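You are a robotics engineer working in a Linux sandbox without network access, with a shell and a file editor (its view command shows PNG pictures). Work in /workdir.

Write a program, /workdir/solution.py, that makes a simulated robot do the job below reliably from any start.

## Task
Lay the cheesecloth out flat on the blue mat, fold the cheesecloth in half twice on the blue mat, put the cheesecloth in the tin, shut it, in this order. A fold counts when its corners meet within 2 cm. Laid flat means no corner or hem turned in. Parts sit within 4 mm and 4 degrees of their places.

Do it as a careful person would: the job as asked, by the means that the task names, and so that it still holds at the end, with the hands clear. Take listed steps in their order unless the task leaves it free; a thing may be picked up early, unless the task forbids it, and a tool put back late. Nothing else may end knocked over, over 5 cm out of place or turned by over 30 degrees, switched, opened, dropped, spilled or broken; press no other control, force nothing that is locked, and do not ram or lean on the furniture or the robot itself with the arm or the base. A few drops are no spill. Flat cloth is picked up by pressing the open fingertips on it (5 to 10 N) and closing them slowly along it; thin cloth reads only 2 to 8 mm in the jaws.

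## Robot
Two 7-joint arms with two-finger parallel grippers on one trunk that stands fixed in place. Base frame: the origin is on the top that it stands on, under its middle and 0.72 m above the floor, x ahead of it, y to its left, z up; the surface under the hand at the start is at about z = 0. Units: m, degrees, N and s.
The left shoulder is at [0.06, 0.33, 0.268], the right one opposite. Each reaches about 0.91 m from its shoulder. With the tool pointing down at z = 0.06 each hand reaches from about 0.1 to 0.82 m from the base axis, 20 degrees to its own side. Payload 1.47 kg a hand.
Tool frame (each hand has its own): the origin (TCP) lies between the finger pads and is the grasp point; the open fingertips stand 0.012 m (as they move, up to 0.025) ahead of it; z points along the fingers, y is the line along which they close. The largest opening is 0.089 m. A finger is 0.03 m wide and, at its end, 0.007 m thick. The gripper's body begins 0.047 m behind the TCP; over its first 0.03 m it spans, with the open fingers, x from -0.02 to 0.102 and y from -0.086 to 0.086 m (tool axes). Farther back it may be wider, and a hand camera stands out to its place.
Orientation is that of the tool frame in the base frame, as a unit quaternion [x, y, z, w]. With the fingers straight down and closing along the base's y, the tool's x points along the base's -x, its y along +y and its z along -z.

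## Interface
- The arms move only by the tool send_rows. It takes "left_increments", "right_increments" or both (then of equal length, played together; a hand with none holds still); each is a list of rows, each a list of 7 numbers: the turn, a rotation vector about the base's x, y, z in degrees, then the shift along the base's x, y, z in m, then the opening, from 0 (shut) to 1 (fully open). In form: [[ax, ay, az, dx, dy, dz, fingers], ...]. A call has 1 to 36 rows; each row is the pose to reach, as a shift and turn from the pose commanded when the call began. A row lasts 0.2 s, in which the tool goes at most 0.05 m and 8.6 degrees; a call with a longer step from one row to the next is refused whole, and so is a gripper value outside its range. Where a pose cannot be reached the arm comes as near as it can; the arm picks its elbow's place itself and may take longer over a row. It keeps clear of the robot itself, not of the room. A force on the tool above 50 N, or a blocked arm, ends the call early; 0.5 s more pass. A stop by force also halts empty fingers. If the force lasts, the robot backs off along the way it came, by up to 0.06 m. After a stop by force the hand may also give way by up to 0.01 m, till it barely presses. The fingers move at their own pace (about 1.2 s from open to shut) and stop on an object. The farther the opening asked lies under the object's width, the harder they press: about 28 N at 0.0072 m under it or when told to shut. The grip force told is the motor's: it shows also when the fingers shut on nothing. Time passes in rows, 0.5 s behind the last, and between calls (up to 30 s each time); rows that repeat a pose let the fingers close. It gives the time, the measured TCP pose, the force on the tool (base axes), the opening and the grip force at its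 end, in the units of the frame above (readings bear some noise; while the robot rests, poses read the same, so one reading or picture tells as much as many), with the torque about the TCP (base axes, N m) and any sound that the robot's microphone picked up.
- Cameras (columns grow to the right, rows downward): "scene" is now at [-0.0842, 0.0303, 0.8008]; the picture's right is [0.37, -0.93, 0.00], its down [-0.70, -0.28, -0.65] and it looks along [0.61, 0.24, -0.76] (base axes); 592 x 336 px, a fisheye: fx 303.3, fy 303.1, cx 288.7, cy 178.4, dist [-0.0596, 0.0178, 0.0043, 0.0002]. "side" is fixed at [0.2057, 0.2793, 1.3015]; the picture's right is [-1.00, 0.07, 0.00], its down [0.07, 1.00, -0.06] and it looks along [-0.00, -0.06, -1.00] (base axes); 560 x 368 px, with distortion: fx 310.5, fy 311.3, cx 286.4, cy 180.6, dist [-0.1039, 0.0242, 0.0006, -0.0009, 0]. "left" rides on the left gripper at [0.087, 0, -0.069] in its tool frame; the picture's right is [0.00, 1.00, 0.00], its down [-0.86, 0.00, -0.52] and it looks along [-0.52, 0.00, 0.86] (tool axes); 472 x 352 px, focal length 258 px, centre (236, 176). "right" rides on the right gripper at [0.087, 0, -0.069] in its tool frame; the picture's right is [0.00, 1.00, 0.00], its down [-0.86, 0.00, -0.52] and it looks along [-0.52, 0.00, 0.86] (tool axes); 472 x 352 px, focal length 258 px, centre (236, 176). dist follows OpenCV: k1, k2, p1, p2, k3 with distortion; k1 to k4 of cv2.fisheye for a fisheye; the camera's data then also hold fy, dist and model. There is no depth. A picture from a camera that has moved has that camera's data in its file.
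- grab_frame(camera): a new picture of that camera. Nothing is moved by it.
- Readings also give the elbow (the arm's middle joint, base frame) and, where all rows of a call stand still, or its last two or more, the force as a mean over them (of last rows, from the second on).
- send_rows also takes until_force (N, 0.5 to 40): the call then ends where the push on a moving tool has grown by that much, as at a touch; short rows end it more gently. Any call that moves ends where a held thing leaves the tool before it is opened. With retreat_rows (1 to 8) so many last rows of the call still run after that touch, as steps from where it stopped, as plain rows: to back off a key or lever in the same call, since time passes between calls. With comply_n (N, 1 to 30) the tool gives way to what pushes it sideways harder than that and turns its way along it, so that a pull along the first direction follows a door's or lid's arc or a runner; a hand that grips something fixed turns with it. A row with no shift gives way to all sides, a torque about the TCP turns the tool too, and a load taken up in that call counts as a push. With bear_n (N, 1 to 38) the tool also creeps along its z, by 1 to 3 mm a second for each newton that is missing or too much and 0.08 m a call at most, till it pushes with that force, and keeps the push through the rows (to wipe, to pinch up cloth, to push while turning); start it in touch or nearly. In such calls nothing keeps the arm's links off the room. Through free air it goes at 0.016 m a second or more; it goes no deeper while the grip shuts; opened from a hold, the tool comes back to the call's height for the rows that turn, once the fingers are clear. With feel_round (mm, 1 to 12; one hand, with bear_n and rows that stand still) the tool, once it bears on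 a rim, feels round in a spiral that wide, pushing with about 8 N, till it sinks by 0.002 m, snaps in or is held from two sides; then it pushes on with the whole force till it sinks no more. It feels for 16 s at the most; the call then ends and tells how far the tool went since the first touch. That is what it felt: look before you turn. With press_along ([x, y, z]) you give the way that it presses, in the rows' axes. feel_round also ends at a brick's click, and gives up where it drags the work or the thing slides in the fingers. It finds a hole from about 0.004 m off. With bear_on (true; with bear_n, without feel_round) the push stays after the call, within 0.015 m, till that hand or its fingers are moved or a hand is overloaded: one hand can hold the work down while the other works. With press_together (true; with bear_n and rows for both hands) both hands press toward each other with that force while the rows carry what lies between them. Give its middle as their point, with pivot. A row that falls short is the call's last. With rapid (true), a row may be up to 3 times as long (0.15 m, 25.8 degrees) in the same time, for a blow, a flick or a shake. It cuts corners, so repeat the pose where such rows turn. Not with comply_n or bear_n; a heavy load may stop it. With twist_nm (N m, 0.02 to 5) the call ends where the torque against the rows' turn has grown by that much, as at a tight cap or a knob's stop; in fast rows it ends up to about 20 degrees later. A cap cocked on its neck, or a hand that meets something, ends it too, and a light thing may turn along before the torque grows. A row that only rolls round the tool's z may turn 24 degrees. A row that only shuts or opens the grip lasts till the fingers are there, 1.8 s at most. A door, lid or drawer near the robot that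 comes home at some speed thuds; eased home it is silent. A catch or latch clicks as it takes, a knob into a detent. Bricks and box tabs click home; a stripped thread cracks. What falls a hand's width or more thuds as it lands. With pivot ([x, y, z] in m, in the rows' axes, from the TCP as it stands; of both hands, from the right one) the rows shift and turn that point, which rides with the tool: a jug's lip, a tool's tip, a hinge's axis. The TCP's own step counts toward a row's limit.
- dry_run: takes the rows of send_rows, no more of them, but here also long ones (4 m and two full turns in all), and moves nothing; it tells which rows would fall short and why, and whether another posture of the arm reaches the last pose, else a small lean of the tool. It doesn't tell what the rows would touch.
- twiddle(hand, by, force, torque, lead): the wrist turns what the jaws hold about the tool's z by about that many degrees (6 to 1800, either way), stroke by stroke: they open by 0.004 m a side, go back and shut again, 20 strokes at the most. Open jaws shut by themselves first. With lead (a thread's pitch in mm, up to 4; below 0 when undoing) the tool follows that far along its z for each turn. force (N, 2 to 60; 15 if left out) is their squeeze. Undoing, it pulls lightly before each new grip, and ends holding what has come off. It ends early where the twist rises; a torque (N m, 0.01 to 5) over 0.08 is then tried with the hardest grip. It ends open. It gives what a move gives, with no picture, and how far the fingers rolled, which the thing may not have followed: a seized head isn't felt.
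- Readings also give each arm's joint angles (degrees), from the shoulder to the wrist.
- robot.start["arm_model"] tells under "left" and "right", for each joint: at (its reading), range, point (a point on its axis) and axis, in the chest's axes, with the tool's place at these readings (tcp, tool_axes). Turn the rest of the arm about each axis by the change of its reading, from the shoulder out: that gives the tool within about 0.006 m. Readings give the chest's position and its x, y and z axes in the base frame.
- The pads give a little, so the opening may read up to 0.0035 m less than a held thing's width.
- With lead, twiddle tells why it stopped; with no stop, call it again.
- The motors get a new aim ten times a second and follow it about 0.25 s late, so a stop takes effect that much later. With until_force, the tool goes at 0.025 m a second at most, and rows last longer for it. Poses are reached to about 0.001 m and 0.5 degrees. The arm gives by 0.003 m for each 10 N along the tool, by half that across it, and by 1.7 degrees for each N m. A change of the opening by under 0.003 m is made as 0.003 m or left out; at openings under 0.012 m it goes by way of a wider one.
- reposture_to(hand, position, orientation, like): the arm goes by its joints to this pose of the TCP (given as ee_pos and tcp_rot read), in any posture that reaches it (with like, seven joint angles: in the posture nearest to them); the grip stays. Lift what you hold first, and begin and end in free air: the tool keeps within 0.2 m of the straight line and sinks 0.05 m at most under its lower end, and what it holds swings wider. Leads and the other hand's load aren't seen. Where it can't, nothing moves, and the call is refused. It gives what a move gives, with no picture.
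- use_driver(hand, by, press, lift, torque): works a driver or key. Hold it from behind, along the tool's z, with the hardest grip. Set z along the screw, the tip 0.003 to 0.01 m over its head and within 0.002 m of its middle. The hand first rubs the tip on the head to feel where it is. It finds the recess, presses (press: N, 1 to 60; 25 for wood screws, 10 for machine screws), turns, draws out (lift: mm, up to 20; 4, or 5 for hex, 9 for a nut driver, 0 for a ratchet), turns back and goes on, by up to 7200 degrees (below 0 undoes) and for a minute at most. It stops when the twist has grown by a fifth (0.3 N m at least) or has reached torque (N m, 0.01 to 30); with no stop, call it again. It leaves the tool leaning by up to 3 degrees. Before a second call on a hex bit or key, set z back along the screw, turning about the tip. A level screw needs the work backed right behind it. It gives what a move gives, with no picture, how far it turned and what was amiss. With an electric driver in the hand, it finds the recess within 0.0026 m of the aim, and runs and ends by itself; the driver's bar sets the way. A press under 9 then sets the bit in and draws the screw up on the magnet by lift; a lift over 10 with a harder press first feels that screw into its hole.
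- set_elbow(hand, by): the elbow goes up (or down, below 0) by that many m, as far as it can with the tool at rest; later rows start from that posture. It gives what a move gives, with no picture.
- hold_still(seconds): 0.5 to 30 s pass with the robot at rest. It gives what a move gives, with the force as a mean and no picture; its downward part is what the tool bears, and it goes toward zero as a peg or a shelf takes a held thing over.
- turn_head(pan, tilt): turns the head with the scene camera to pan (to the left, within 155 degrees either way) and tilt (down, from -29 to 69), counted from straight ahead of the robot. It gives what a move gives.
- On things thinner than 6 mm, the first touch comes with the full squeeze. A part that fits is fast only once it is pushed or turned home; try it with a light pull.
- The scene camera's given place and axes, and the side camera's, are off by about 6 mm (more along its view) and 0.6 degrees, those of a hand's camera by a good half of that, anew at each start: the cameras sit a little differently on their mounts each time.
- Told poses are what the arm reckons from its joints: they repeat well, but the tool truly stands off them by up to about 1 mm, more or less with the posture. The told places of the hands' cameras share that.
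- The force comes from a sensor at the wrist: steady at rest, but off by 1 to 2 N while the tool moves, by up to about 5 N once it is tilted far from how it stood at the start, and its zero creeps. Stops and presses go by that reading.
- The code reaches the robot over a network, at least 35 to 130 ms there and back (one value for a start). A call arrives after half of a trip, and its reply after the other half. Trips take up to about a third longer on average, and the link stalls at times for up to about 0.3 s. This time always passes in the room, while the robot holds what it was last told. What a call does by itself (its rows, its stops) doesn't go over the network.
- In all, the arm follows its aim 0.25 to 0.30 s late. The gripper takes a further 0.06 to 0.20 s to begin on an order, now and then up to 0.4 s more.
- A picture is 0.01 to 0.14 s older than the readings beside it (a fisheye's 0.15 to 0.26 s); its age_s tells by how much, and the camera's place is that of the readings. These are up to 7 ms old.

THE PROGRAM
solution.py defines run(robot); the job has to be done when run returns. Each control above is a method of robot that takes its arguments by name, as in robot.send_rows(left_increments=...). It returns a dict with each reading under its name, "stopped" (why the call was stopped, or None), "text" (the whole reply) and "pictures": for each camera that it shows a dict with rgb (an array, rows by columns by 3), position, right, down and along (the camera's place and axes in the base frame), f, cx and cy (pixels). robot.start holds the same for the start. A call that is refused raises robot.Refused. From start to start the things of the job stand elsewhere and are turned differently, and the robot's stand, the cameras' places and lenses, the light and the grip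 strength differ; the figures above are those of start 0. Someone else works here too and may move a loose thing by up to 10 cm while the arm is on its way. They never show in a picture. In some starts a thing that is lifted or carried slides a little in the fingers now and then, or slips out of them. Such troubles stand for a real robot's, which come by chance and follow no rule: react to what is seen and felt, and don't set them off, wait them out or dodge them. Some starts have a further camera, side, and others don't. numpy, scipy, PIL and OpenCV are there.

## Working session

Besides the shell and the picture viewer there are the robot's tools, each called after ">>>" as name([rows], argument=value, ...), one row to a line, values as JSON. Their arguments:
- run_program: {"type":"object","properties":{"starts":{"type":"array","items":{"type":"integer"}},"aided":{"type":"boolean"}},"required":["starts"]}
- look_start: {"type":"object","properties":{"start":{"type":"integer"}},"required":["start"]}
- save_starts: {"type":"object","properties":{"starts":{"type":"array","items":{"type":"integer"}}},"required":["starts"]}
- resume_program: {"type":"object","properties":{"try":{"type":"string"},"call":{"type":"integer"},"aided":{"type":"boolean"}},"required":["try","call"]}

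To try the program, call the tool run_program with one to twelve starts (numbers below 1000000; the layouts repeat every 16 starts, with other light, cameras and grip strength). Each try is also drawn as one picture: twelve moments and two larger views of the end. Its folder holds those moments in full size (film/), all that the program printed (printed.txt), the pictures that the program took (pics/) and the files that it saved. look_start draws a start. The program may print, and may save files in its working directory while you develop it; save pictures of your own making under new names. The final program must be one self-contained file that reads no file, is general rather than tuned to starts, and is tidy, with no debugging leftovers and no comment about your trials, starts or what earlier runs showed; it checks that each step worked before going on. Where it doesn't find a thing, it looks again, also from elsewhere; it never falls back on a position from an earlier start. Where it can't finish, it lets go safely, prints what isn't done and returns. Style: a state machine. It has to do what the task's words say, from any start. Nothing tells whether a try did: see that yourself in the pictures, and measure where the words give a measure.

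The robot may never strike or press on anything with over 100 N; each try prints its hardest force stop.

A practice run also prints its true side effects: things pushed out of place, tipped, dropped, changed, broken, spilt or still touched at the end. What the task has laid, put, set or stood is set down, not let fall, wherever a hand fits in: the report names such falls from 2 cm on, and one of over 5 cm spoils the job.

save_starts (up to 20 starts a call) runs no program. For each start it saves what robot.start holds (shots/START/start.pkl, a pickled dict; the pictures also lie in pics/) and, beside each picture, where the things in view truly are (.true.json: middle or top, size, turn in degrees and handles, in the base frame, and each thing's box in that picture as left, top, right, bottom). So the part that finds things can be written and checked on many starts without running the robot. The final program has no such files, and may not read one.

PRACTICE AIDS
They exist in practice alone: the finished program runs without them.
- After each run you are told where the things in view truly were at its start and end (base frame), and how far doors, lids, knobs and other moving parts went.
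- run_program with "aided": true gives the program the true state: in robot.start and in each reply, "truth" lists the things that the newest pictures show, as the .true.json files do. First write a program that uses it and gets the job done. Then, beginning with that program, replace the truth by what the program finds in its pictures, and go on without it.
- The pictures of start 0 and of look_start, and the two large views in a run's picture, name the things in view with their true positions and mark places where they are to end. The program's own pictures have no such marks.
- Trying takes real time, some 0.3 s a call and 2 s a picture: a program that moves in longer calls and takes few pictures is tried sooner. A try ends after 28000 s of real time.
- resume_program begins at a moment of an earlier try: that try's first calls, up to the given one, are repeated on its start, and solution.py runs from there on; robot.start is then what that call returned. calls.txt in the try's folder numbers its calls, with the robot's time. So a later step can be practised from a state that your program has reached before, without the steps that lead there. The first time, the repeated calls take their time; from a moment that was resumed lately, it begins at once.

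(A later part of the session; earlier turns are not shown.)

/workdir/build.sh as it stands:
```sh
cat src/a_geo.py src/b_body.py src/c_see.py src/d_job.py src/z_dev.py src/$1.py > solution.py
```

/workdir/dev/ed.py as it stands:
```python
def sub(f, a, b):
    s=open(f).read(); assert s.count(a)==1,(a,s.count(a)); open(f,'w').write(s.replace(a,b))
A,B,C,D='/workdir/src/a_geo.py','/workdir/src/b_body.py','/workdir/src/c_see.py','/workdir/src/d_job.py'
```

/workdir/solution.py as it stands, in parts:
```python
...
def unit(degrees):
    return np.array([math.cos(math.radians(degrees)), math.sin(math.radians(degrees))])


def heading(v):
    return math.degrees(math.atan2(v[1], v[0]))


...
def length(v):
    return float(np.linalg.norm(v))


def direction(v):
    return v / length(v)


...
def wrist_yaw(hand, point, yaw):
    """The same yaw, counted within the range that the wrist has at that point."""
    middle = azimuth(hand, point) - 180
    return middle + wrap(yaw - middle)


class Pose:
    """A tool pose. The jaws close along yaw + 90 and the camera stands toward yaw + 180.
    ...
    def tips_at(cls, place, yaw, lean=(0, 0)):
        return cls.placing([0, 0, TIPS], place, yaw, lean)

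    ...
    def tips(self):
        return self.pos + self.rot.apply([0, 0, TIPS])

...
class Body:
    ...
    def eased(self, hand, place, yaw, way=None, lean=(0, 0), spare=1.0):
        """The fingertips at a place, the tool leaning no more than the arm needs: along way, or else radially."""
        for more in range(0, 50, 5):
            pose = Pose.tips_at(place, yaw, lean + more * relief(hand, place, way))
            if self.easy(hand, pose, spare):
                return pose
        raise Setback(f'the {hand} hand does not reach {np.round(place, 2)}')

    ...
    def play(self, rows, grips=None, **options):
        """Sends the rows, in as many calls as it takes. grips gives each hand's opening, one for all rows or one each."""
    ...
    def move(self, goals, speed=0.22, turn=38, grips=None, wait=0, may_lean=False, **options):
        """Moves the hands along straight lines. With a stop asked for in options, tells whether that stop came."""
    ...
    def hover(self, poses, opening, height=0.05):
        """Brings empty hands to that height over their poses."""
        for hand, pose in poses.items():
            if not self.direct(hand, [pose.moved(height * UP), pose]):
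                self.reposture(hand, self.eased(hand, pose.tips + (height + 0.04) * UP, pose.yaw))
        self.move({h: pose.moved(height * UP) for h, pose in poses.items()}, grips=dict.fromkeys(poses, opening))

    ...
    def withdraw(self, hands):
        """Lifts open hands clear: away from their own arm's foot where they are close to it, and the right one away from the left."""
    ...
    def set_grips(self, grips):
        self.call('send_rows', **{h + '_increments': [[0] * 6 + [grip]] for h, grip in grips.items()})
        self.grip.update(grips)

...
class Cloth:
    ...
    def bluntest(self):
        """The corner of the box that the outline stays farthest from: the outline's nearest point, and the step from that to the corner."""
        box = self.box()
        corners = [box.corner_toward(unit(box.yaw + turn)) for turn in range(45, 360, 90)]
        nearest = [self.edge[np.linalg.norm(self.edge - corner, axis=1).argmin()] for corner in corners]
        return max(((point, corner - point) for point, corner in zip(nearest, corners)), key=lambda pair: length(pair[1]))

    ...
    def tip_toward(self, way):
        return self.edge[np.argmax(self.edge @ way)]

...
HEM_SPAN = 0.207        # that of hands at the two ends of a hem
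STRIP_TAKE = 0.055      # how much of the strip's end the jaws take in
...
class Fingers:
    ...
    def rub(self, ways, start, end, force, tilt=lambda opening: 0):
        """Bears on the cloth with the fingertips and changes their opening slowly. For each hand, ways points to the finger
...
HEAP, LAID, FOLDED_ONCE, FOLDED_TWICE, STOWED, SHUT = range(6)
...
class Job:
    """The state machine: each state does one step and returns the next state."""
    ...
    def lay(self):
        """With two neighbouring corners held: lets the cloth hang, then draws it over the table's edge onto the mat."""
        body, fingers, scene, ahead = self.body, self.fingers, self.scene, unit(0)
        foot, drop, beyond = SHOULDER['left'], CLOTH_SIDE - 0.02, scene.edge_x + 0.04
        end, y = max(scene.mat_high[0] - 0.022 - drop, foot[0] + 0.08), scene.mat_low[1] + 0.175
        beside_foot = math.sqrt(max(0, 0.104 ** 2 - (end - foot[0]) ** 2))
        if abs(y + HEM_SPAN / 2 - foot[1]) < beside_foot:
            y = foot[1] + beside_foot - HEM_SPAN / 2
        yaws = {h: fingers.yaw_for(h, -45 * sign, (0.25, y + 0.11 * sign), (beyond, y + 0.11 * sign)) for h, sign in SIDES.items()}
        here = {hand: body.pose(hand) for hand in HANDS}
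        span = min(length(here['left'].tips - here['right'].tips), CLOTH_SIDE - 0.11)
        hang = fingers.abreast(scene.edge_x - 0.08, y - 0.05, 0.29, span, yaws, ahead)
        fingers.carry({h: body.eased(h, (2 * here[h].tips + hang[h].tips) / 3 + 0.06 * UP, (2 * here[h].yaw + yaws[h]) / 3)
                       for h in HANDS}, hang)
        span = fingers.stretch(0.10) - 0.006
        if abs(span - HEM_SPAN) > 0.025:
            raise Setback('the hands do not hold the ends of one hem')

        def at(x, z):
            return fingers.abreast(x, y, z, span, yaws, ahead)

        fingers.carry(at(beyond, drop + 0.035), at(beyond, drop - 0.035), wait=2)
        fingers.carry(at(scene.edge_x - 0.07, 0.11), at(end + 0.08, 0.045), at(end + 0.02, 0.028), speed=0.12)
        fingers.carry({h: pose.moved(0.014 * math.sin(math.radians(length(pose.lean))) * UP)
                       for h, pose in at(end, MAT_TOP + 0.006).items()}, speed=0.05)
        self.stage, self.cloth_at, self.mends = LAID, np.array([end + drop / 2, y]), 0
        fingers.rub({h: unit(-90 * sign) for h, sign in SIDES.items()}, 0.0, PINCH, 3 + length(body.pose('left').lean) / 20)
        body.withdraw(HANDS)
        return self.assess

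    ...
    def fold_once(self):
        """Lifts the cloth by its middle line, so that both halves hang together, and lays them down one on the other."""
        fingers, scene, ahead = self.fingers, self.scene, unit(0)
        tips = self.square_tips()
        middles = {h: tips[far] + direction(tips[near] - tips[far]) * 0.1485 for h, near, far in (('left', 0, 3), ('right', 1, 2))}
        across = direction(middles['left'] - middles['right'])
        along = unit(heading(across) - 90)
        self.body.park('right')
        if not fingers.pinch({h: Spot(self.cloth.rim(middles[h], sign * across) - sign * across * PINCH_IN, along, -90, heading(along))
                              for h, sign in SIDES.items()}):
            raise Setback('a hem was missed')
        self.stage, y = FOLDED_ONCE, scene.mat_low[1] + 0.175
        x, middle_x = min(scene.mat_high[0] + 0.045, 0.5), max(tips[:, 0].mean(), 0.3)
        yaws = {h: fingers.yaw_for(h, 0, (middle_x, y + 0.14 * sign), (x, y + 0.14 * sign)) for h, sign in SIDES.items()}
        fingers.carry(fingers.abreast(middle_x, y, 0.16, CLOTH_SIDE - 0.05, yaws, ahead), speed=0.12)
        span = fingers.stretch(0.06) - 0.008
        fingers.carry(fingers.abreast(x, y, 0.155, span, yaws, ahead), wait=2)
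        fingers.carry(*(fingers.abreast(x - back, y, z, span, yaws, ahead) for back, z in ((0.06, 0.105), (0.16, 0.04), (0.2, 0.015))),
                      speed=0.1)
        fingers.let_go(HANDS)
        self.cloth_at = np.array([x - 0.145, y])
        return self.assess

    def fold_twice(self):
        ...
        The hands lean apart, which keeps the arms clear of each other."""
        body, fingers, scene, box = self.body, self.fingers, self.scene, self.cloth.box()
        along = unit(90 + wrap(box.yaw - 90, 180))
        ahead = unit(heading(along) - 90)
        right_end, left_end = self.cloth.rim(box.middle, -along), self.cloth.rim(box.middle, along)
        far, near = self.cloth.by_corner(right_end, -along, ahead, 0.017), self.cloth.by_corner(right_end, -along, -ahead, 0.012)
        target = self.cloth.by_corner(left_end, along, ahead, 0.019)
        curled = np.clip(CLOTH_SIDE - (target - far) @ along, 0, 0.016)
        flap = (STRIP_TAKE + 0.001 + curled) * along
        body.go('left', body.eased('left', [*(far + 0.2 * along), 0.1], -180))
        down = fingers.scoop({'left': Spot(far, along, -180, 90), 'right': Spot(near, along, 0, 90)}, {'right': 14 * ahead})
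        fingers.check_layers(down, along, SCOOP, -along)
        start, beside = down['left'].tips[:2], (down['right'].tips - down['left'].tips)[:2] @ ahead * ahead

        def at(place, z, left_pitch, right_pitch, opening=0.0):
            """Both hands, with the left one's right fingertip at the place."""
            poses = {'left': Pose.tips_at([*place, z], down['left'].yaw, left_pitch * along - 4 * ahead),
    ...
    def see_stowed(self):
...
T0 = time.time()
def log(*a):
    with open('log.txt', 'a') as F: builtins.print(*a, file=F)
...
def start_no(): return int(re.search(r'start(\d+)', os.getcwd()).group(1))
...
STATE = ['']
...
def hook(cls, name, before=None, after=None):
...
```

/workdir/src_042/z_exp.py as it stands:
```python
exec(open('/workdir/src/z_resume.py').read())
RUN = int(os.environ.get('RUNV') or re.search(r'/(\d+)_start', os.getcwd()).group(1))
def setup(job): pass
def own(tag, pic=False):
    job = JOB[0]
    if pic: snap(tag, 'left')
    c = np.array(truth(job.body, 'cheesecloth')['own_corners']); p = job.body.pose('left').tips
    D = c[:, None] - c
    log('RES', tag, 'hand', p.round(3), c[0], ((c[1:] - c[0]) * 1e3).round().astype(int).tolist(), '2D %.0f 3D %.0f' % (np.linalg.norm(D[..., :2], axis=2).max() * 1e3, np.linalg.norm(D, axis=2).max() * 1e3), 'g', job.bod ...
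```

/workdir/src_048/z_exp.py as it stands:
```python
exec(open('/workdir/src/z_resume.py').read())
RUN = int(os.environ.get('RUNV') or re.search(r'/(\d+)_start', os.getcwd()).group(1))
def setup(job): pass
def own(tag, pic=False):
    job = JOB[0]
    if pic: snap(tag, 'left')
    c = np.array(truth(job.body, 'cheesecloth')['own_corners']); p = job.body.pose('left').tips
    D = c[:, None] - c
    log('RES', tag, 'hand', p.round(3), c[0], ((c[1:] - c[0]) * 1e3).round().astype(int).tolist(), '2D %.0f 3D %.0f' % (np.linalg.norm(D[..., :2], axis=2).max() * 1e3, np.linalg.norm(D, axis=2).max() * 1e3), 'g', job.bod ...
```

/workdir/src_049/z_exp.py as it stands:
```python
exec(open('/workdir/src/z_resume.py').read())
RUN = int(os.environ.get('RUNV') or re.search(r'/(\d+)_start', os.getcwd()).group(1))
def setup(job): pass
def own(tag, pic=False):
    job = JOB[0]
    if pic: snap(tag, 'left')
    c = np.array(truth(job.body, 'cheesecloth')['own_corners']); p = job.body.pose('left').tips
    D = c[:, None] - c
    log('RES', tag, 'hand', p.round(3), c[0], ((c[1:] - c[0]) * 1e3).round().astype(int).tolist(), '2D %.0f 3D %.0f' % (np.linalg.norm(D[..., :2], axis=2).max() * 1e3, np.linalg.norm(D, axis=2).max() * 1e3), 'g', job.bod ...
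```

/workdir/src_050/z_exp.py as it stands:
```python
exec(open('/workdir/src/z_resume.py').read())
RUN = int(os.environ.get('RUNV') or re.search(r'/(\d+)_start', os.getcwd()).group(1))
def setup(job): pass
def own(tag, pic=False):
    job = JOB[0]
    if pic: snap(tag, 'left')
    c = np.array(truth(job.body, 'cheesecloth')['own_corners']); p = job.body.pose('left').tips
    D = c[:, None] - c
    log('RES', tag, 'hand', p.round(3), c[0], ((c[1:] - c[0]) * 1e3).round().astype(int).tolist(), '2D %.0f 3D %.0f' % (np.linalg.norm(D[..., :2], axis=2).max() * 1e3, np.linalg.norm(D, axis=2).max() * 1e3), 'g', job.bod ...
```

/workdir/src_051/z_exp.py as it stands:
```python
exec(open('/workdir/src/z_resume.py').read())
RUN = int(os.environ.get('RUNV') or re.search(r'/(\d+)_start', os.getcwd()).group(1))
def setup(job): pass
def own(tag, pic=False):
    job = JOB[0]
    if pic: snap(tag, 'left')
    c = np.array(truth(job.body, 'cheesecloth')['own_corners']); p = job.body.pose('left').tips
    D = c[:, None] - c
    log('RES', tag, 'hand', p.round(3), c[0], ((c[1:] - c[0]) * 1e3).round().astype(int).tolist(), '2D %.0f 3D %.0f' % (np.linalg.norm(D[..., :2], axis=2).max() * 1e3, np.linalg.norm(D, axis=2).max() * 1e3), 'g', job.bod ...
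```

View /workdir/pics/m.png

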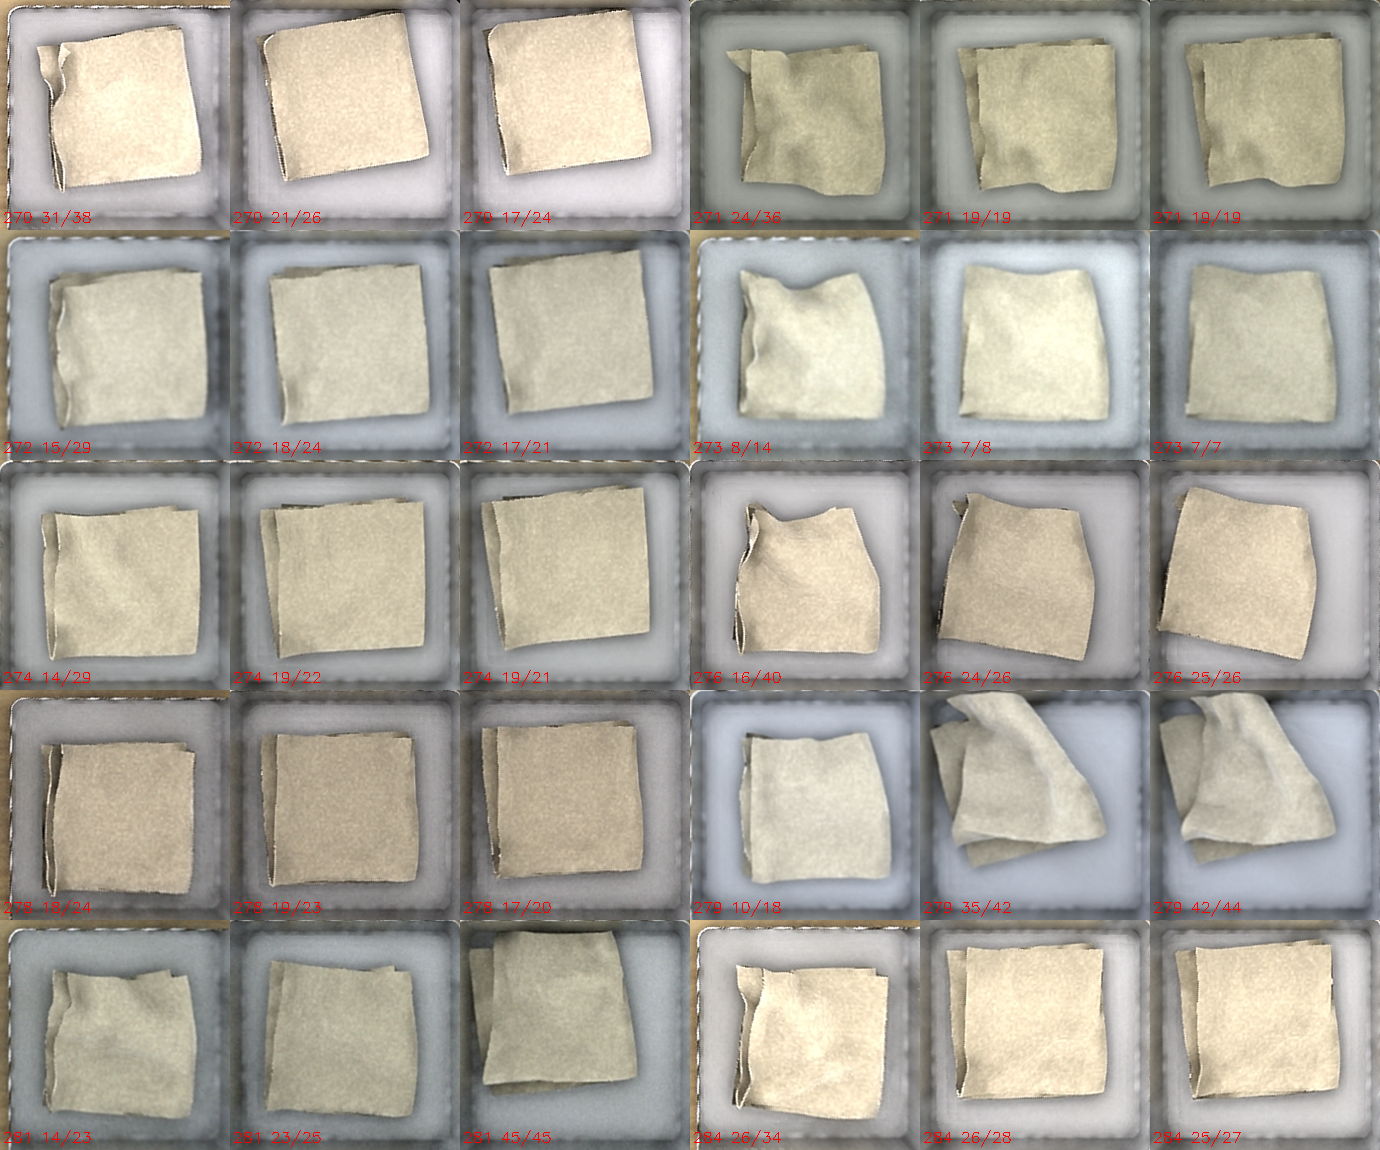

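```bash
cd /workdir; cp -r src src_052; cd dev; python3 - <<'E'
from ed import *
sub(D,"flap = (STRIP_TAKE + 0.001 + curled) * along","flap = (STRIP_TAKE - 0.005 + curled) * along")
sub(D,"direction(tips[near] - tips[far]) * 0.1485","direction(tips[near] - tips[far]) * 0.147")
sub(D,"        if abs(span - HEM_SPAN) > 0.025:","        if not -0.017 < span - HEM_SPAN < 0.025:")
E
cd ..; grep -h -A1 -E "== lay" runs/05[012]_*/log.txt | grep span | awk '{print $2}' | sort | tr '\n' ' '
cat > src/x24.py <<'E'
exec(open('/workdir/src/z_exp.py').read())
N = start_no()
def setup(job):
    rec = job.recover
    def recover():
        return None if time.time() - T0 > (500 if job.stage < FOLDED_ONCE else 1100) else rec()
    job.recover = recover
def spread(self, tip, out, back=0.026, wide=0.55):
    body = self.body
    place = tip - back * out
    pose = body.eased('left', [*place, 0.013], wrist_yaw('left', place, heading(out) + 180), spare=0.4)
    body.hover({'left': pose}, 0.0); body.set_grips({'left': 0.0}); body.move({'left': pose}, speed=0.06)
    self.rub({'left': np.zeros(2)}, 0.0, wide, 8)
    body.play({'left': [body.pose('left')] * 15}, bear_n=8)
    body.withdraw(['left']); own('spread')
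def stroke(self, tip, out):
    body = self.body
    pin = tip - 0.05 * out
    pose = body.eased('left', [*pin, 0.013], wrist_yaw('left', pin, heading(out) + 90), lean=8 * out, spare=0.4)
    body.hover({'left': pose}, 0.0); body.set_grips({'left': 0.0}); body.move({'left': pose}, speed=0.06)
    self.rub({'left': -out}, 0.0, 0.42, 12)
    here = body.pose('left'); own('mid')
    body.play({'left': [Pose.tips_at(here.tips, here.yaw, here.lean - out * 11 * min(1, k / 6)) for k in range(1, 25)]}, bear_n=10)
    body.withdraw(['left']); own('stroke')
def press(self, tip, out):
    body = self.body
    place = tip - 0.016 * out
    pose = body.eased('left', [*place, 0.012], wrist_yaw('left', place, heading(out) + 180), spare=0.4)
    body.hover({'left': pose}, 0.0); body.set_grips({'left': 0.0}); body.move({'left': pose}, speed=0.06)
    body.play({'left': [pose] * 30}, bear_n=10)
    body.withdraw(['left']); own('press')
def settle(self):
    STATE[0] = 'settle'; log('RES V', N % 3); own('released')
    for op in ((spread, stroke, press), (stroke, spread, press), (press, spread, stroke))[N % 3]:
        cloth, diagonal = self.see_stowed(), unit(self.tin.yaw + 45)
        op(self.fingers, cloth.tip_toward(diagonal), diagonal)
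    return self.check_stowed
Job.settle = settle
hook(Job, 'fold_twice', before=lambda s: own('strip'))
hook(Fingers, 'smooth', before=lambda s, *a: own('presmooth'), after=lambda s, r, *a: own('smoothed'))
hook(Fingers, 'release', before=lambda s, *a: STATE[0] in ('stow',) and own('held'))
hook(Job, 'check_stowed', before=lambda s: own('final'))
hook(Cloth, 'crease', after=lambda s, r, *a: log(f'     crease {r:.3f} blunt {length(s.bluntest()[1]):.3f}'))
E
sh build.sh x24; python3 -m py_compile solution.py
```

```text
0.212 
```

```bash
cd /workdir; for d in runs/04[5-9]_* runs/05[012]_*; do awk -v d=${d#runs/} '/== lay/{f=1;s=""} f&&/span/{s=$2} f&&/== (fold_once|mend|recover|take_heap)/{print s, $3, d; f=0}' $d/log.txt; done | sort | awk '{printf "%s:%s  ", $1, $2} END{print ""}'
```

```text
0.187:recover  0.197:mend  0.197:mend  0.199:fold_once  0.202:mend  0.211:fold_once  0.211:mend  0.211:recover  0.212:fold_once  0.212:fold_once  0.212:fold_once  0.212:fold_once  0.212:fold_once  0.212:fold_once  0.212:fold_once  0.212:fold_once  0.212:fold_once  0.212:fold_once  0.212:fold_once  0.212:fold_once  0.212:fold_once  0.212:fold_once  0.212:fold_once  0.212:fold_once  0.212:fold_once  0.212:mend  0.212:recover  0.213:fold_once  0.213:fold_once  0.213:fold_once  0.213:fold_once  0.213:fold_once  0.213:fold_once  0.213:fold_once  0.213:fold_once  0.213:fold_once  0.213:fold_once  0.213:fold_once  0.213:fold_once  0.213:fold_once  0.213:fold_once  0.213:fold_once  0.213:fold_once  0.213:fold_once  0.213:fold_once  0.213:fold_once  0.213:fold_once  0.213:fold_once  0.213:fold_once  0.213:fold_once  0.213:fold_once  0.213:fold_once  0.213:mend  0.213:mend  0.213:mend  0.213:mend  0.213:recover  0.214:mend  
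```

```bash
cd /workdir/dev; python3 - <<'E'
from ed import *
sub(D,"        if not -0.017 < span - HEM_SPAN < 0.025:","        if abs(span - HEM_SPAN) > 0.03:")
E
cd ..; sh build.sh x24; python3 -m py_compile solution.py
```

```text
(no output)
```

>>> run_program(starts=[288,289,290,291,292,293,294,295,297,299,301,302], aided=true)

```text
start 288: the program ran to its end; ended at 209 s after 101 calls; force stops 0; side effects: none; picture: runs/053_start288/film.png
truly, at the start (base frame, m): cheesecloth middle [0.357, -0.159, 0.017], its own corners [[0.275, -0.187, 0.003], [0.284, -0.099, 0.001], [0.316, -0.063, 0.001], [0.497, -0.163, 0.002]], 32% lying open; blue mat top [0.325, 0.2, 0.003], turned 90.0 degrees; tin top [0.402, 0.54, 0.004], turned 90.0 degrees; tin lid middle [0.073, 0.624, 0.02], turned 43.0 degrees
truly, at the end (base frame, m): cheesecloth middle [0.376, 0.328, 0.009], its own corners [[0.423, 0.389, 0.004], [0.426, 0.415, 0.001], [0.421, 0.419, 0.014], [0.428, 0.37, 0.033]], 27% lying open; blue mat top [0.325, 0.2, 0.003], turned 90.0 degrees; tin top [0.405, 0.556, 0.004], turned 91.0 degrees; tin lid middle [0.073, 0.624, 0.02], turned 43.0 degrees; tin middle [0.405, 0.556, 0.025], turned 91.0 degrees
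assess: the cloth does not lie as it should
['assess'] 669

start 289: the program ran to its end; ended at 238 s after 113 calls; force stops 0; side effects: none; picture: runs/053_start289/film.png
truly, at the start (base frame, m): cheesecloth middle [0.208, -0.137, 0.018], its own corners [[0.127, -0.19, 0.001], [0.116, -0.099, 0.001], [0.158, -0.024, 0.002], [0.363, -0.167, 0.001]], 37% lying open; blue mat top [0.225, 0.25, 0.003], turned 90.0 degrees; tin top [0.302, 0.59, 0.004], turned 90.0 degrees; tin lid middle [0.007, 0.719, 0.02], turned -37.0 degrees; tin middle [0.302, 0.59, 0.025], turned 90.0 degrees
truly, at the end (base frame, m): cheesecloth middle [0.271, 0.276, 0.005], its own corners [[0.128, 0.424, 0.004], [0.417, 0.421, 0.004], [0.417, 0.156, 0.004], [0.123, 0.13, 0.004]], 96% lying open; blue mat top [0.225, 0.25, 0.003], turned 90.0 degrees; tin top [0.302, 0.59, 0.004], turned 90.0 degrees; tin lid middle [0.007, 0.719, 0.02], turned -37.0 degrees
assess: the cloth does not lie as it should
['assess'] 871

start 290: the program ran to its end; ended at 339 s after 167 calls; force stops 0; side effects: none; picture: runs/053_start290/film.png
truly, at the start (base frame, m): cheesecloth middle [0.231, -0.187, 0.016], its own corners [[0.134, -0.193, 0.004], [0.153, -0.105, 0.001], [0.207, -0.071, 0.001], [0.358, -0.258, 0.002]], 36% lying open; blue mat top [0.275, 0.25, 0.003], turned 90.0 degrees; tin top [0.352, 0.59, 0.004], turned 90.0 degrees; tin lid middle [0.025, 0.634, 0.02], turned 78.0 degrees; tin middle [0.352, 0.59, 0.025], turned 90.0 degrees
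truly, at the end (base frame, m): cheesecloth middle [0.356, 0.601, 0.009], its own corners [[0.435, 0.653, 0.005], [0.433, 0.659, 0.005], [0.432, 0.672, 0.005], [0.434, 0.662, 0.012]], 27% lying open; blue mat top [0.275, 0.25, 0.003], turned 90.0 degrees; tin top [0.352, 0.59, 0.004], turned 90.0 degrees; tin lid middle [0.352, 0.59, 0.058], turned 90.0 degrees; tin middle [0.352, 0.59, 0.025], turned 90.0 degrees
The cloth lies folded in the shut tin.
['check_shut'] 1014

start 291: the program ran to its end; ended at 263 s after 120 calls; force stops 0; side effects: none; picture: runs/053_start291/film.png
truly, at the start (base frame, m): cheesecloth middle [0.307, -0.122, 0.019], its own corners [[0.234, -0.184, 0.001], [0.236, -0.085, 0.001], [0.239, -0.028, 0.008], [0.46, -0.141, 0.002]], 37% lying open; blue mat top [0.275, 0.25, 0.003], turned 90.0 degrees; tin top [0.352, 0.59, 0.004], turned 90.0 degrees; tin lid middle [0.002, 0.628, 0.02], turned 73.0 degrees; tin middle [0.352, 0.59, 0.025], turned 90.0 degrees
truly, at the end (base frame, m): cheesecloth middle [0.367, 0.332, 0.008], its own corners [[0.425, 0.393, 0.004], [0.436, 0.388, 0.004], [0.437, 0.418, 0.011], [0.423, 0.388, 0.019]], 28% lying open; blue mat top [0.275, 0.25, 0.003], turned 90.0 degrees; tin top [0.352, 0.59, 0.004], turned 90.0 degrees; tin lid middle [0.002, 0.628, 0.02], turned 73.0 degrees; tin middle [0.352, 0.59, 0.025], turned 90.0 degrees
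assess: the cloth does not lie as it should
['assess'] 845

start 292: the program ran to its end; ended at 324 s after 166 calls; force stops 0; side effects: none; picture: runs/053_start292/film.png
truly, at the start (base frame, m): cheesecloth middle [0.307, -0.13, 0.018], its own corners [[0.217, -0.14, 0.001], [0.213, -0.053, 0.001], [0.297, -0.019, 0.001], [0.443, -0.204, 0.001]], 36% lying open; blue mat top [0.325, 0.25, 0.003], turned 90.0 degrees; tin top [0.402, 0.59, 0.004], turned 90.0 degrees; tin lid middle [-0.012, 0.582, 0.02], turned 94.0 degrees; tin middle [0.402, 0.59, 0.025], turned 90.0 degrees
truly, at the end (base frame, m): cheesecloth middle [0.398, 0.595, 0.008], its own corners [[0.465, 0.657, 0.005], [0.467, 0.662, 0.005], [0.472, 0.671, 0.01], [0.474, 0.653, 0.013]], 28% lying open; blue mat top [0.325, 0.25, 0.003], turned 90.0 degrees; tin top [0.402, 0.59, 0.004], turned 90.0 degrees; tin lid middle [0.402, 0.591, 0.058], turned 90.0 degrees; tin middle [0.402, 0.59, 0.025], turned 90.0 degrees
The cloth lies folded in the shut tin.
['check_shut'] 1066

start 293: the program ran to its end; ended at 292 s after 127 calls; force stops 0; side effects: none; picture: runs/053_start293/film.png
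truly, at the start (base frame, m): cheesecloth middle [0.374, -0.121, 0.015], its own corners [[0.289, -0.143, 0.009], [0.271, -0.061, 0.001], [0.341, -0.014, 0.001], [0.516, -0.134, 0.012]], 34% lying open; blue mat top [0.325, 0.25, 0.003], turned 90.0 degrees; tin top [0.402, 0.59, 0.004], turned 90.0 degrees; tin lid middle [0.088, 0.622, 0.02], turned 164.0 degrees
truly, at the end (base frame, m): cheesecloth middle [0.297, 0.267, 0.009], its own corners [[0.195, 0.369, 0.008], [0.436, 0.342, 0.041], [0.212, 0.351, 0.004], [0.214, 0.08, 0.004]], 51% lying open; blue mat top [0.325, 0.25, 0.003], turned 90.0 degrees; tin top [0.402, 0.59, 0.004], turned 90.0 degrees; tin lid middle [0.088, 0.622, 0.02], turned 164.0 degrees; tin middle [0.402, 0.59, 0.025], turned 90.0 degrees
assess: the cloth does not lie as it should
['assess'] 1006

start 294: the program ran to its end; ended at 327 s after 166 calls; force stops 0; side effects: none; picture: runs/053_start294/film.png
truly, at the start (base frame, m): cheesecloth middle [0.391, -0.155, 0.019], its own corners [[0.297, -0.158, 0.002], [0.332, -0.068, 0.001], [0.385, -0.034, 0.001], [0.516, -0.242, 0.001]], 36% lying open; blue mat top [0.325, 0.2, 0.003], turned 90.0 degrees; tin top [0.402, 0.54, 0.004], turned 90.0 degrees; tin lid middle [0.097, 0.535, 0.02], turned 104.0 degrees
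truly, at the end (base frame, m): cheesecloth middle [0.408, 0.536, 0.009], its own corners [[0.473, 0.588, 0.005], [0.475, 0.601, 0.005], [0.47, 0.616, 0.009], [0.473, 0.6, 0.012]], 27% lying open; blue mat top [0.325, 0.2, 0.003], turned 90.0 degrees; tin top [0.402, 0.54, 0.004], turned 90.0 degrees; tin lid middle [0.402, 0.541, 0.058], turned 90.0 degrees; tin middle [0.402, 0.54, 0.025], turned 90.0 degrees
The cloth lies folded in the shut tin.
['check_shut'] 1090

start 295: the program ran to its end; ended at 167 s after 77 calls; force stops 0; side effects: none; picture: runs/053_start295/film.png
truly, at the start (base frame, m): cheesecloth middle [0.321, -0.179, 0.015], its own corners [[0.231, -0.191, 0.003], [0.227, -0.106, 0.001], [0.303, -0.061, 0.001], [0.462, -0.235, 0.001]], 35% lying open; blue mat top [0.275, 0.25, 0.003], turned 90.0 degrees; tin top [0.352, 0.59, 0.004], turned 90.0 degrees; tin lid middle [0.025, 0.585, 0.02], turned 125.0 degrees; tin middle [0.352, 0.59, 0.025], turned 90.0 degrees
truly, at the end (base frame, m): cheesecloth middle [0.361, 0.235, 0.006], its own corners [[0.423, 0.387, 0.004], [0.43, 0.382, 0.004], [0.433, 0.087, 0.006], [0.429, 0.088, 0.004]], 50% lying open; blue mat top [0.275, 0.25, 0.003], turned 90.0 degrees; tin top [0.352, 0.59, 0.004], turned 90.0 degrees; tin lid middle [0.025, 0.585, 0.02], turned 125.0 degrees
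assess: the cloth does not lie as it should
['assess'] 545

start 297: the program ran to its end; ended at 411 s after 258 calls; force stops 0; side effects: none; picture: runs/053_start297/film.png
truly, at the start (base frame, m): cheesecloth middle [0.343, -0.253, 0.016], its own corners [[0.255, -0.277, 0.005], [0.249, -0.187, 0.001], [0.302, -0.149, 0.001], [0.474, -0.271, 0.004]], 32% lying open; blue mat top [0.325, 0.2, 0.003], turned 90.0 degrees; tin top [0.402, 0.54, 0.004], turned 90.0 degrees; tin lid middle [0.083, 0.559, 0.02], turned -63.0 degrees
truly, at the end (base frame, m): cheesecloth middle [0.37, 0.313, 0.008], its own corners [[0.407, 0.39, 0.004], [0.412, 0.391, 0.005], [0.413, 0.398, 0.035], [0.424, 0.387, 0.013]], 27% lying open; blue mat top [0.325, 0.2, 0.003], turned 90.0 degrees; tin top [0.402, 0.54, 0.004], turned 90.0 degrees; tin lid middle [0.083, 0.559, 0.02], turned -63.0 degrees; tin middle [0.402, 0.54, 0.025], turned 90.0 degrees
stow: a layer was missed
stow: the cloth is not where it was
stow: the cloth is not where it was
stow: the cloth is not where it was
stow: the cloth is not where it was
stow: the cloth is not where it was
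stow: the cloth is not where it was
stow: the cloth is not where it was
stow: the cloth is not where it was
stow: the cloth is not where it was
stow: the cloth is not where it was
stow: the cloth is not where it was
stow: the cloth is not where it was
stow: the cloth is not where it was
stow: the cloth is not where it was
stow: the cloth is not where it was
stow: the cloth is not where it was
stow: the cloth is not where it was
stow: the cloth is not where it was
['stow'] 1106

start 299: the program ran to its end; ended at 142 s after 64 calls; force stops 0; side effects: strain cloth is still touched; picture: runs/053_start299/film.png
truly, at the start (base frame, m): cheesecloth middle [0.279, -0.228, 0.017], its own corners [[0.194, -0.245, 0.01], [0.187, -0.164, 0.001], [0.253, -0.112, 0.001], [0.379, -0.243, 0.001]], 28% lying open; blue mat top [0.325, 0.2, 0.003], turned 90.0 degrees; tin top [0.402, 0.54, 0.004], turned 90.0 degrees; tin lid middle [0.105, 0.593, 0.02], turned 138.0 degrees
truly, at the end (base frame, m): cheesecloth middle [0.509, -0.045, 0.009], its own corners [[0.513, 0.169, 0.004], [0.48, -0.078, 0.001], [0.509, -0.212, 0.001], [0.428, -0.059, 0.012]], 33% lying open; blue mat top [0.325, 0.2, 0.003], turned 90.0 degrees; tin top [0.402, 0.54, 0.004], turned 90.0 degrees; tin lid middle [0.105, 0.593, 0.02], turned 138.0 degrees
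take_side_corner: the cloth has not opened out
['take_side_corner'] 724

start 301: the program ran to its end; ended at 349 s after 182 calls; force stops 0; side effects: none; picture: runs/053_start301/film.png
truly, at the start (base frame, m): cheesecloth middle [0.237, -0.185, 0.018], its own corners [[0.155, -0.244, 0.003], [0.156, -0.139, 0.001], [0.166, -0.095, 0.001], [0.389, -0.193, 0.002]], 36% lying open; blue mat top [0.275, 0.15, 0.003], turned 90.0 degrees; tin top [0.352, 0.49, 0.004], turned 90.0 degrees; tin lid middle [0.044, 0.563, 0.02], turned 48.0 degrees
truly, at the end (base frame, m): cheesecloth middle [0.348, 0.498, 0.008], its own corners [[0.411, 0.568, 0.005], [0.413, 0.572, 0.006], [0.408, 0.582, 0.013], [0.408, 0.567, 0.017]], 27% lying open; blue mat top [0.275, 0.15, 0.003], turned 90.0 degrees; tin top [0.35, 0.495, 0.004], turned 91.0 degrees; tin lid middle [0.35, 0.495, 0.058], turned 91.0 degrees; tin middle [0.35, 0.495, 0.025], turned 91.0 degrees
take_lid: the handle was missed
The cloth lies folded in the shut tin.
['check_shut'] 1016

start 302: the program ran to its end; ended at 348 s after 199 calls; force stops 0; side effects: none; picture: runs/053_start302/film.png
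truly, at the start (base frame, m): cheesecloth middle [0.354, -0.195, 0.018], its own corners [[0.252, -0.19, 0.001], [0.313, -0.118, 0.001], [0.398, -0.07, 0.008], [0.459, -0.304, 0.002]], 37% lying open; blue mat top [0.325, 0.15, 0.003], turned 90.0 degrees; tin top [0.402, 0.49, 0.004], turned 90.0 degrees; tin lid middle [0.092, 0.561, 0.02], turned -90.0 degrees
truly, at the end (base frame, m): cheesecloth middle [0.406, 0.489, 0.008], its own corners [[0.467, 0.557, 0.005], [0.467, 0.565, 0.005], [0.474, 0.57, 0.012], [0.484, 0.543, 0.012]], 28% lying open; blue mat top [0.325, 0.15, 0.003], turned 90.0 degrees; tin top [0.402, 0.49, 0.004], turned 90.0 degrees; tin lid middle [0.403, 0.489, 0.058], turned -90.0 degrees; tin middle [0.402, 0.49, 0.025], turned 90.0 degrees
shut: stopped in row 7 (left hand): the held thing left the tool; the commanded pose is now the measured one
shut: stopped in row 4 (left hand): the held thing left the tool; the commanded pose is now the measured one
The cloth lies folded in the shut tin.
['check_shut'] 1126
```

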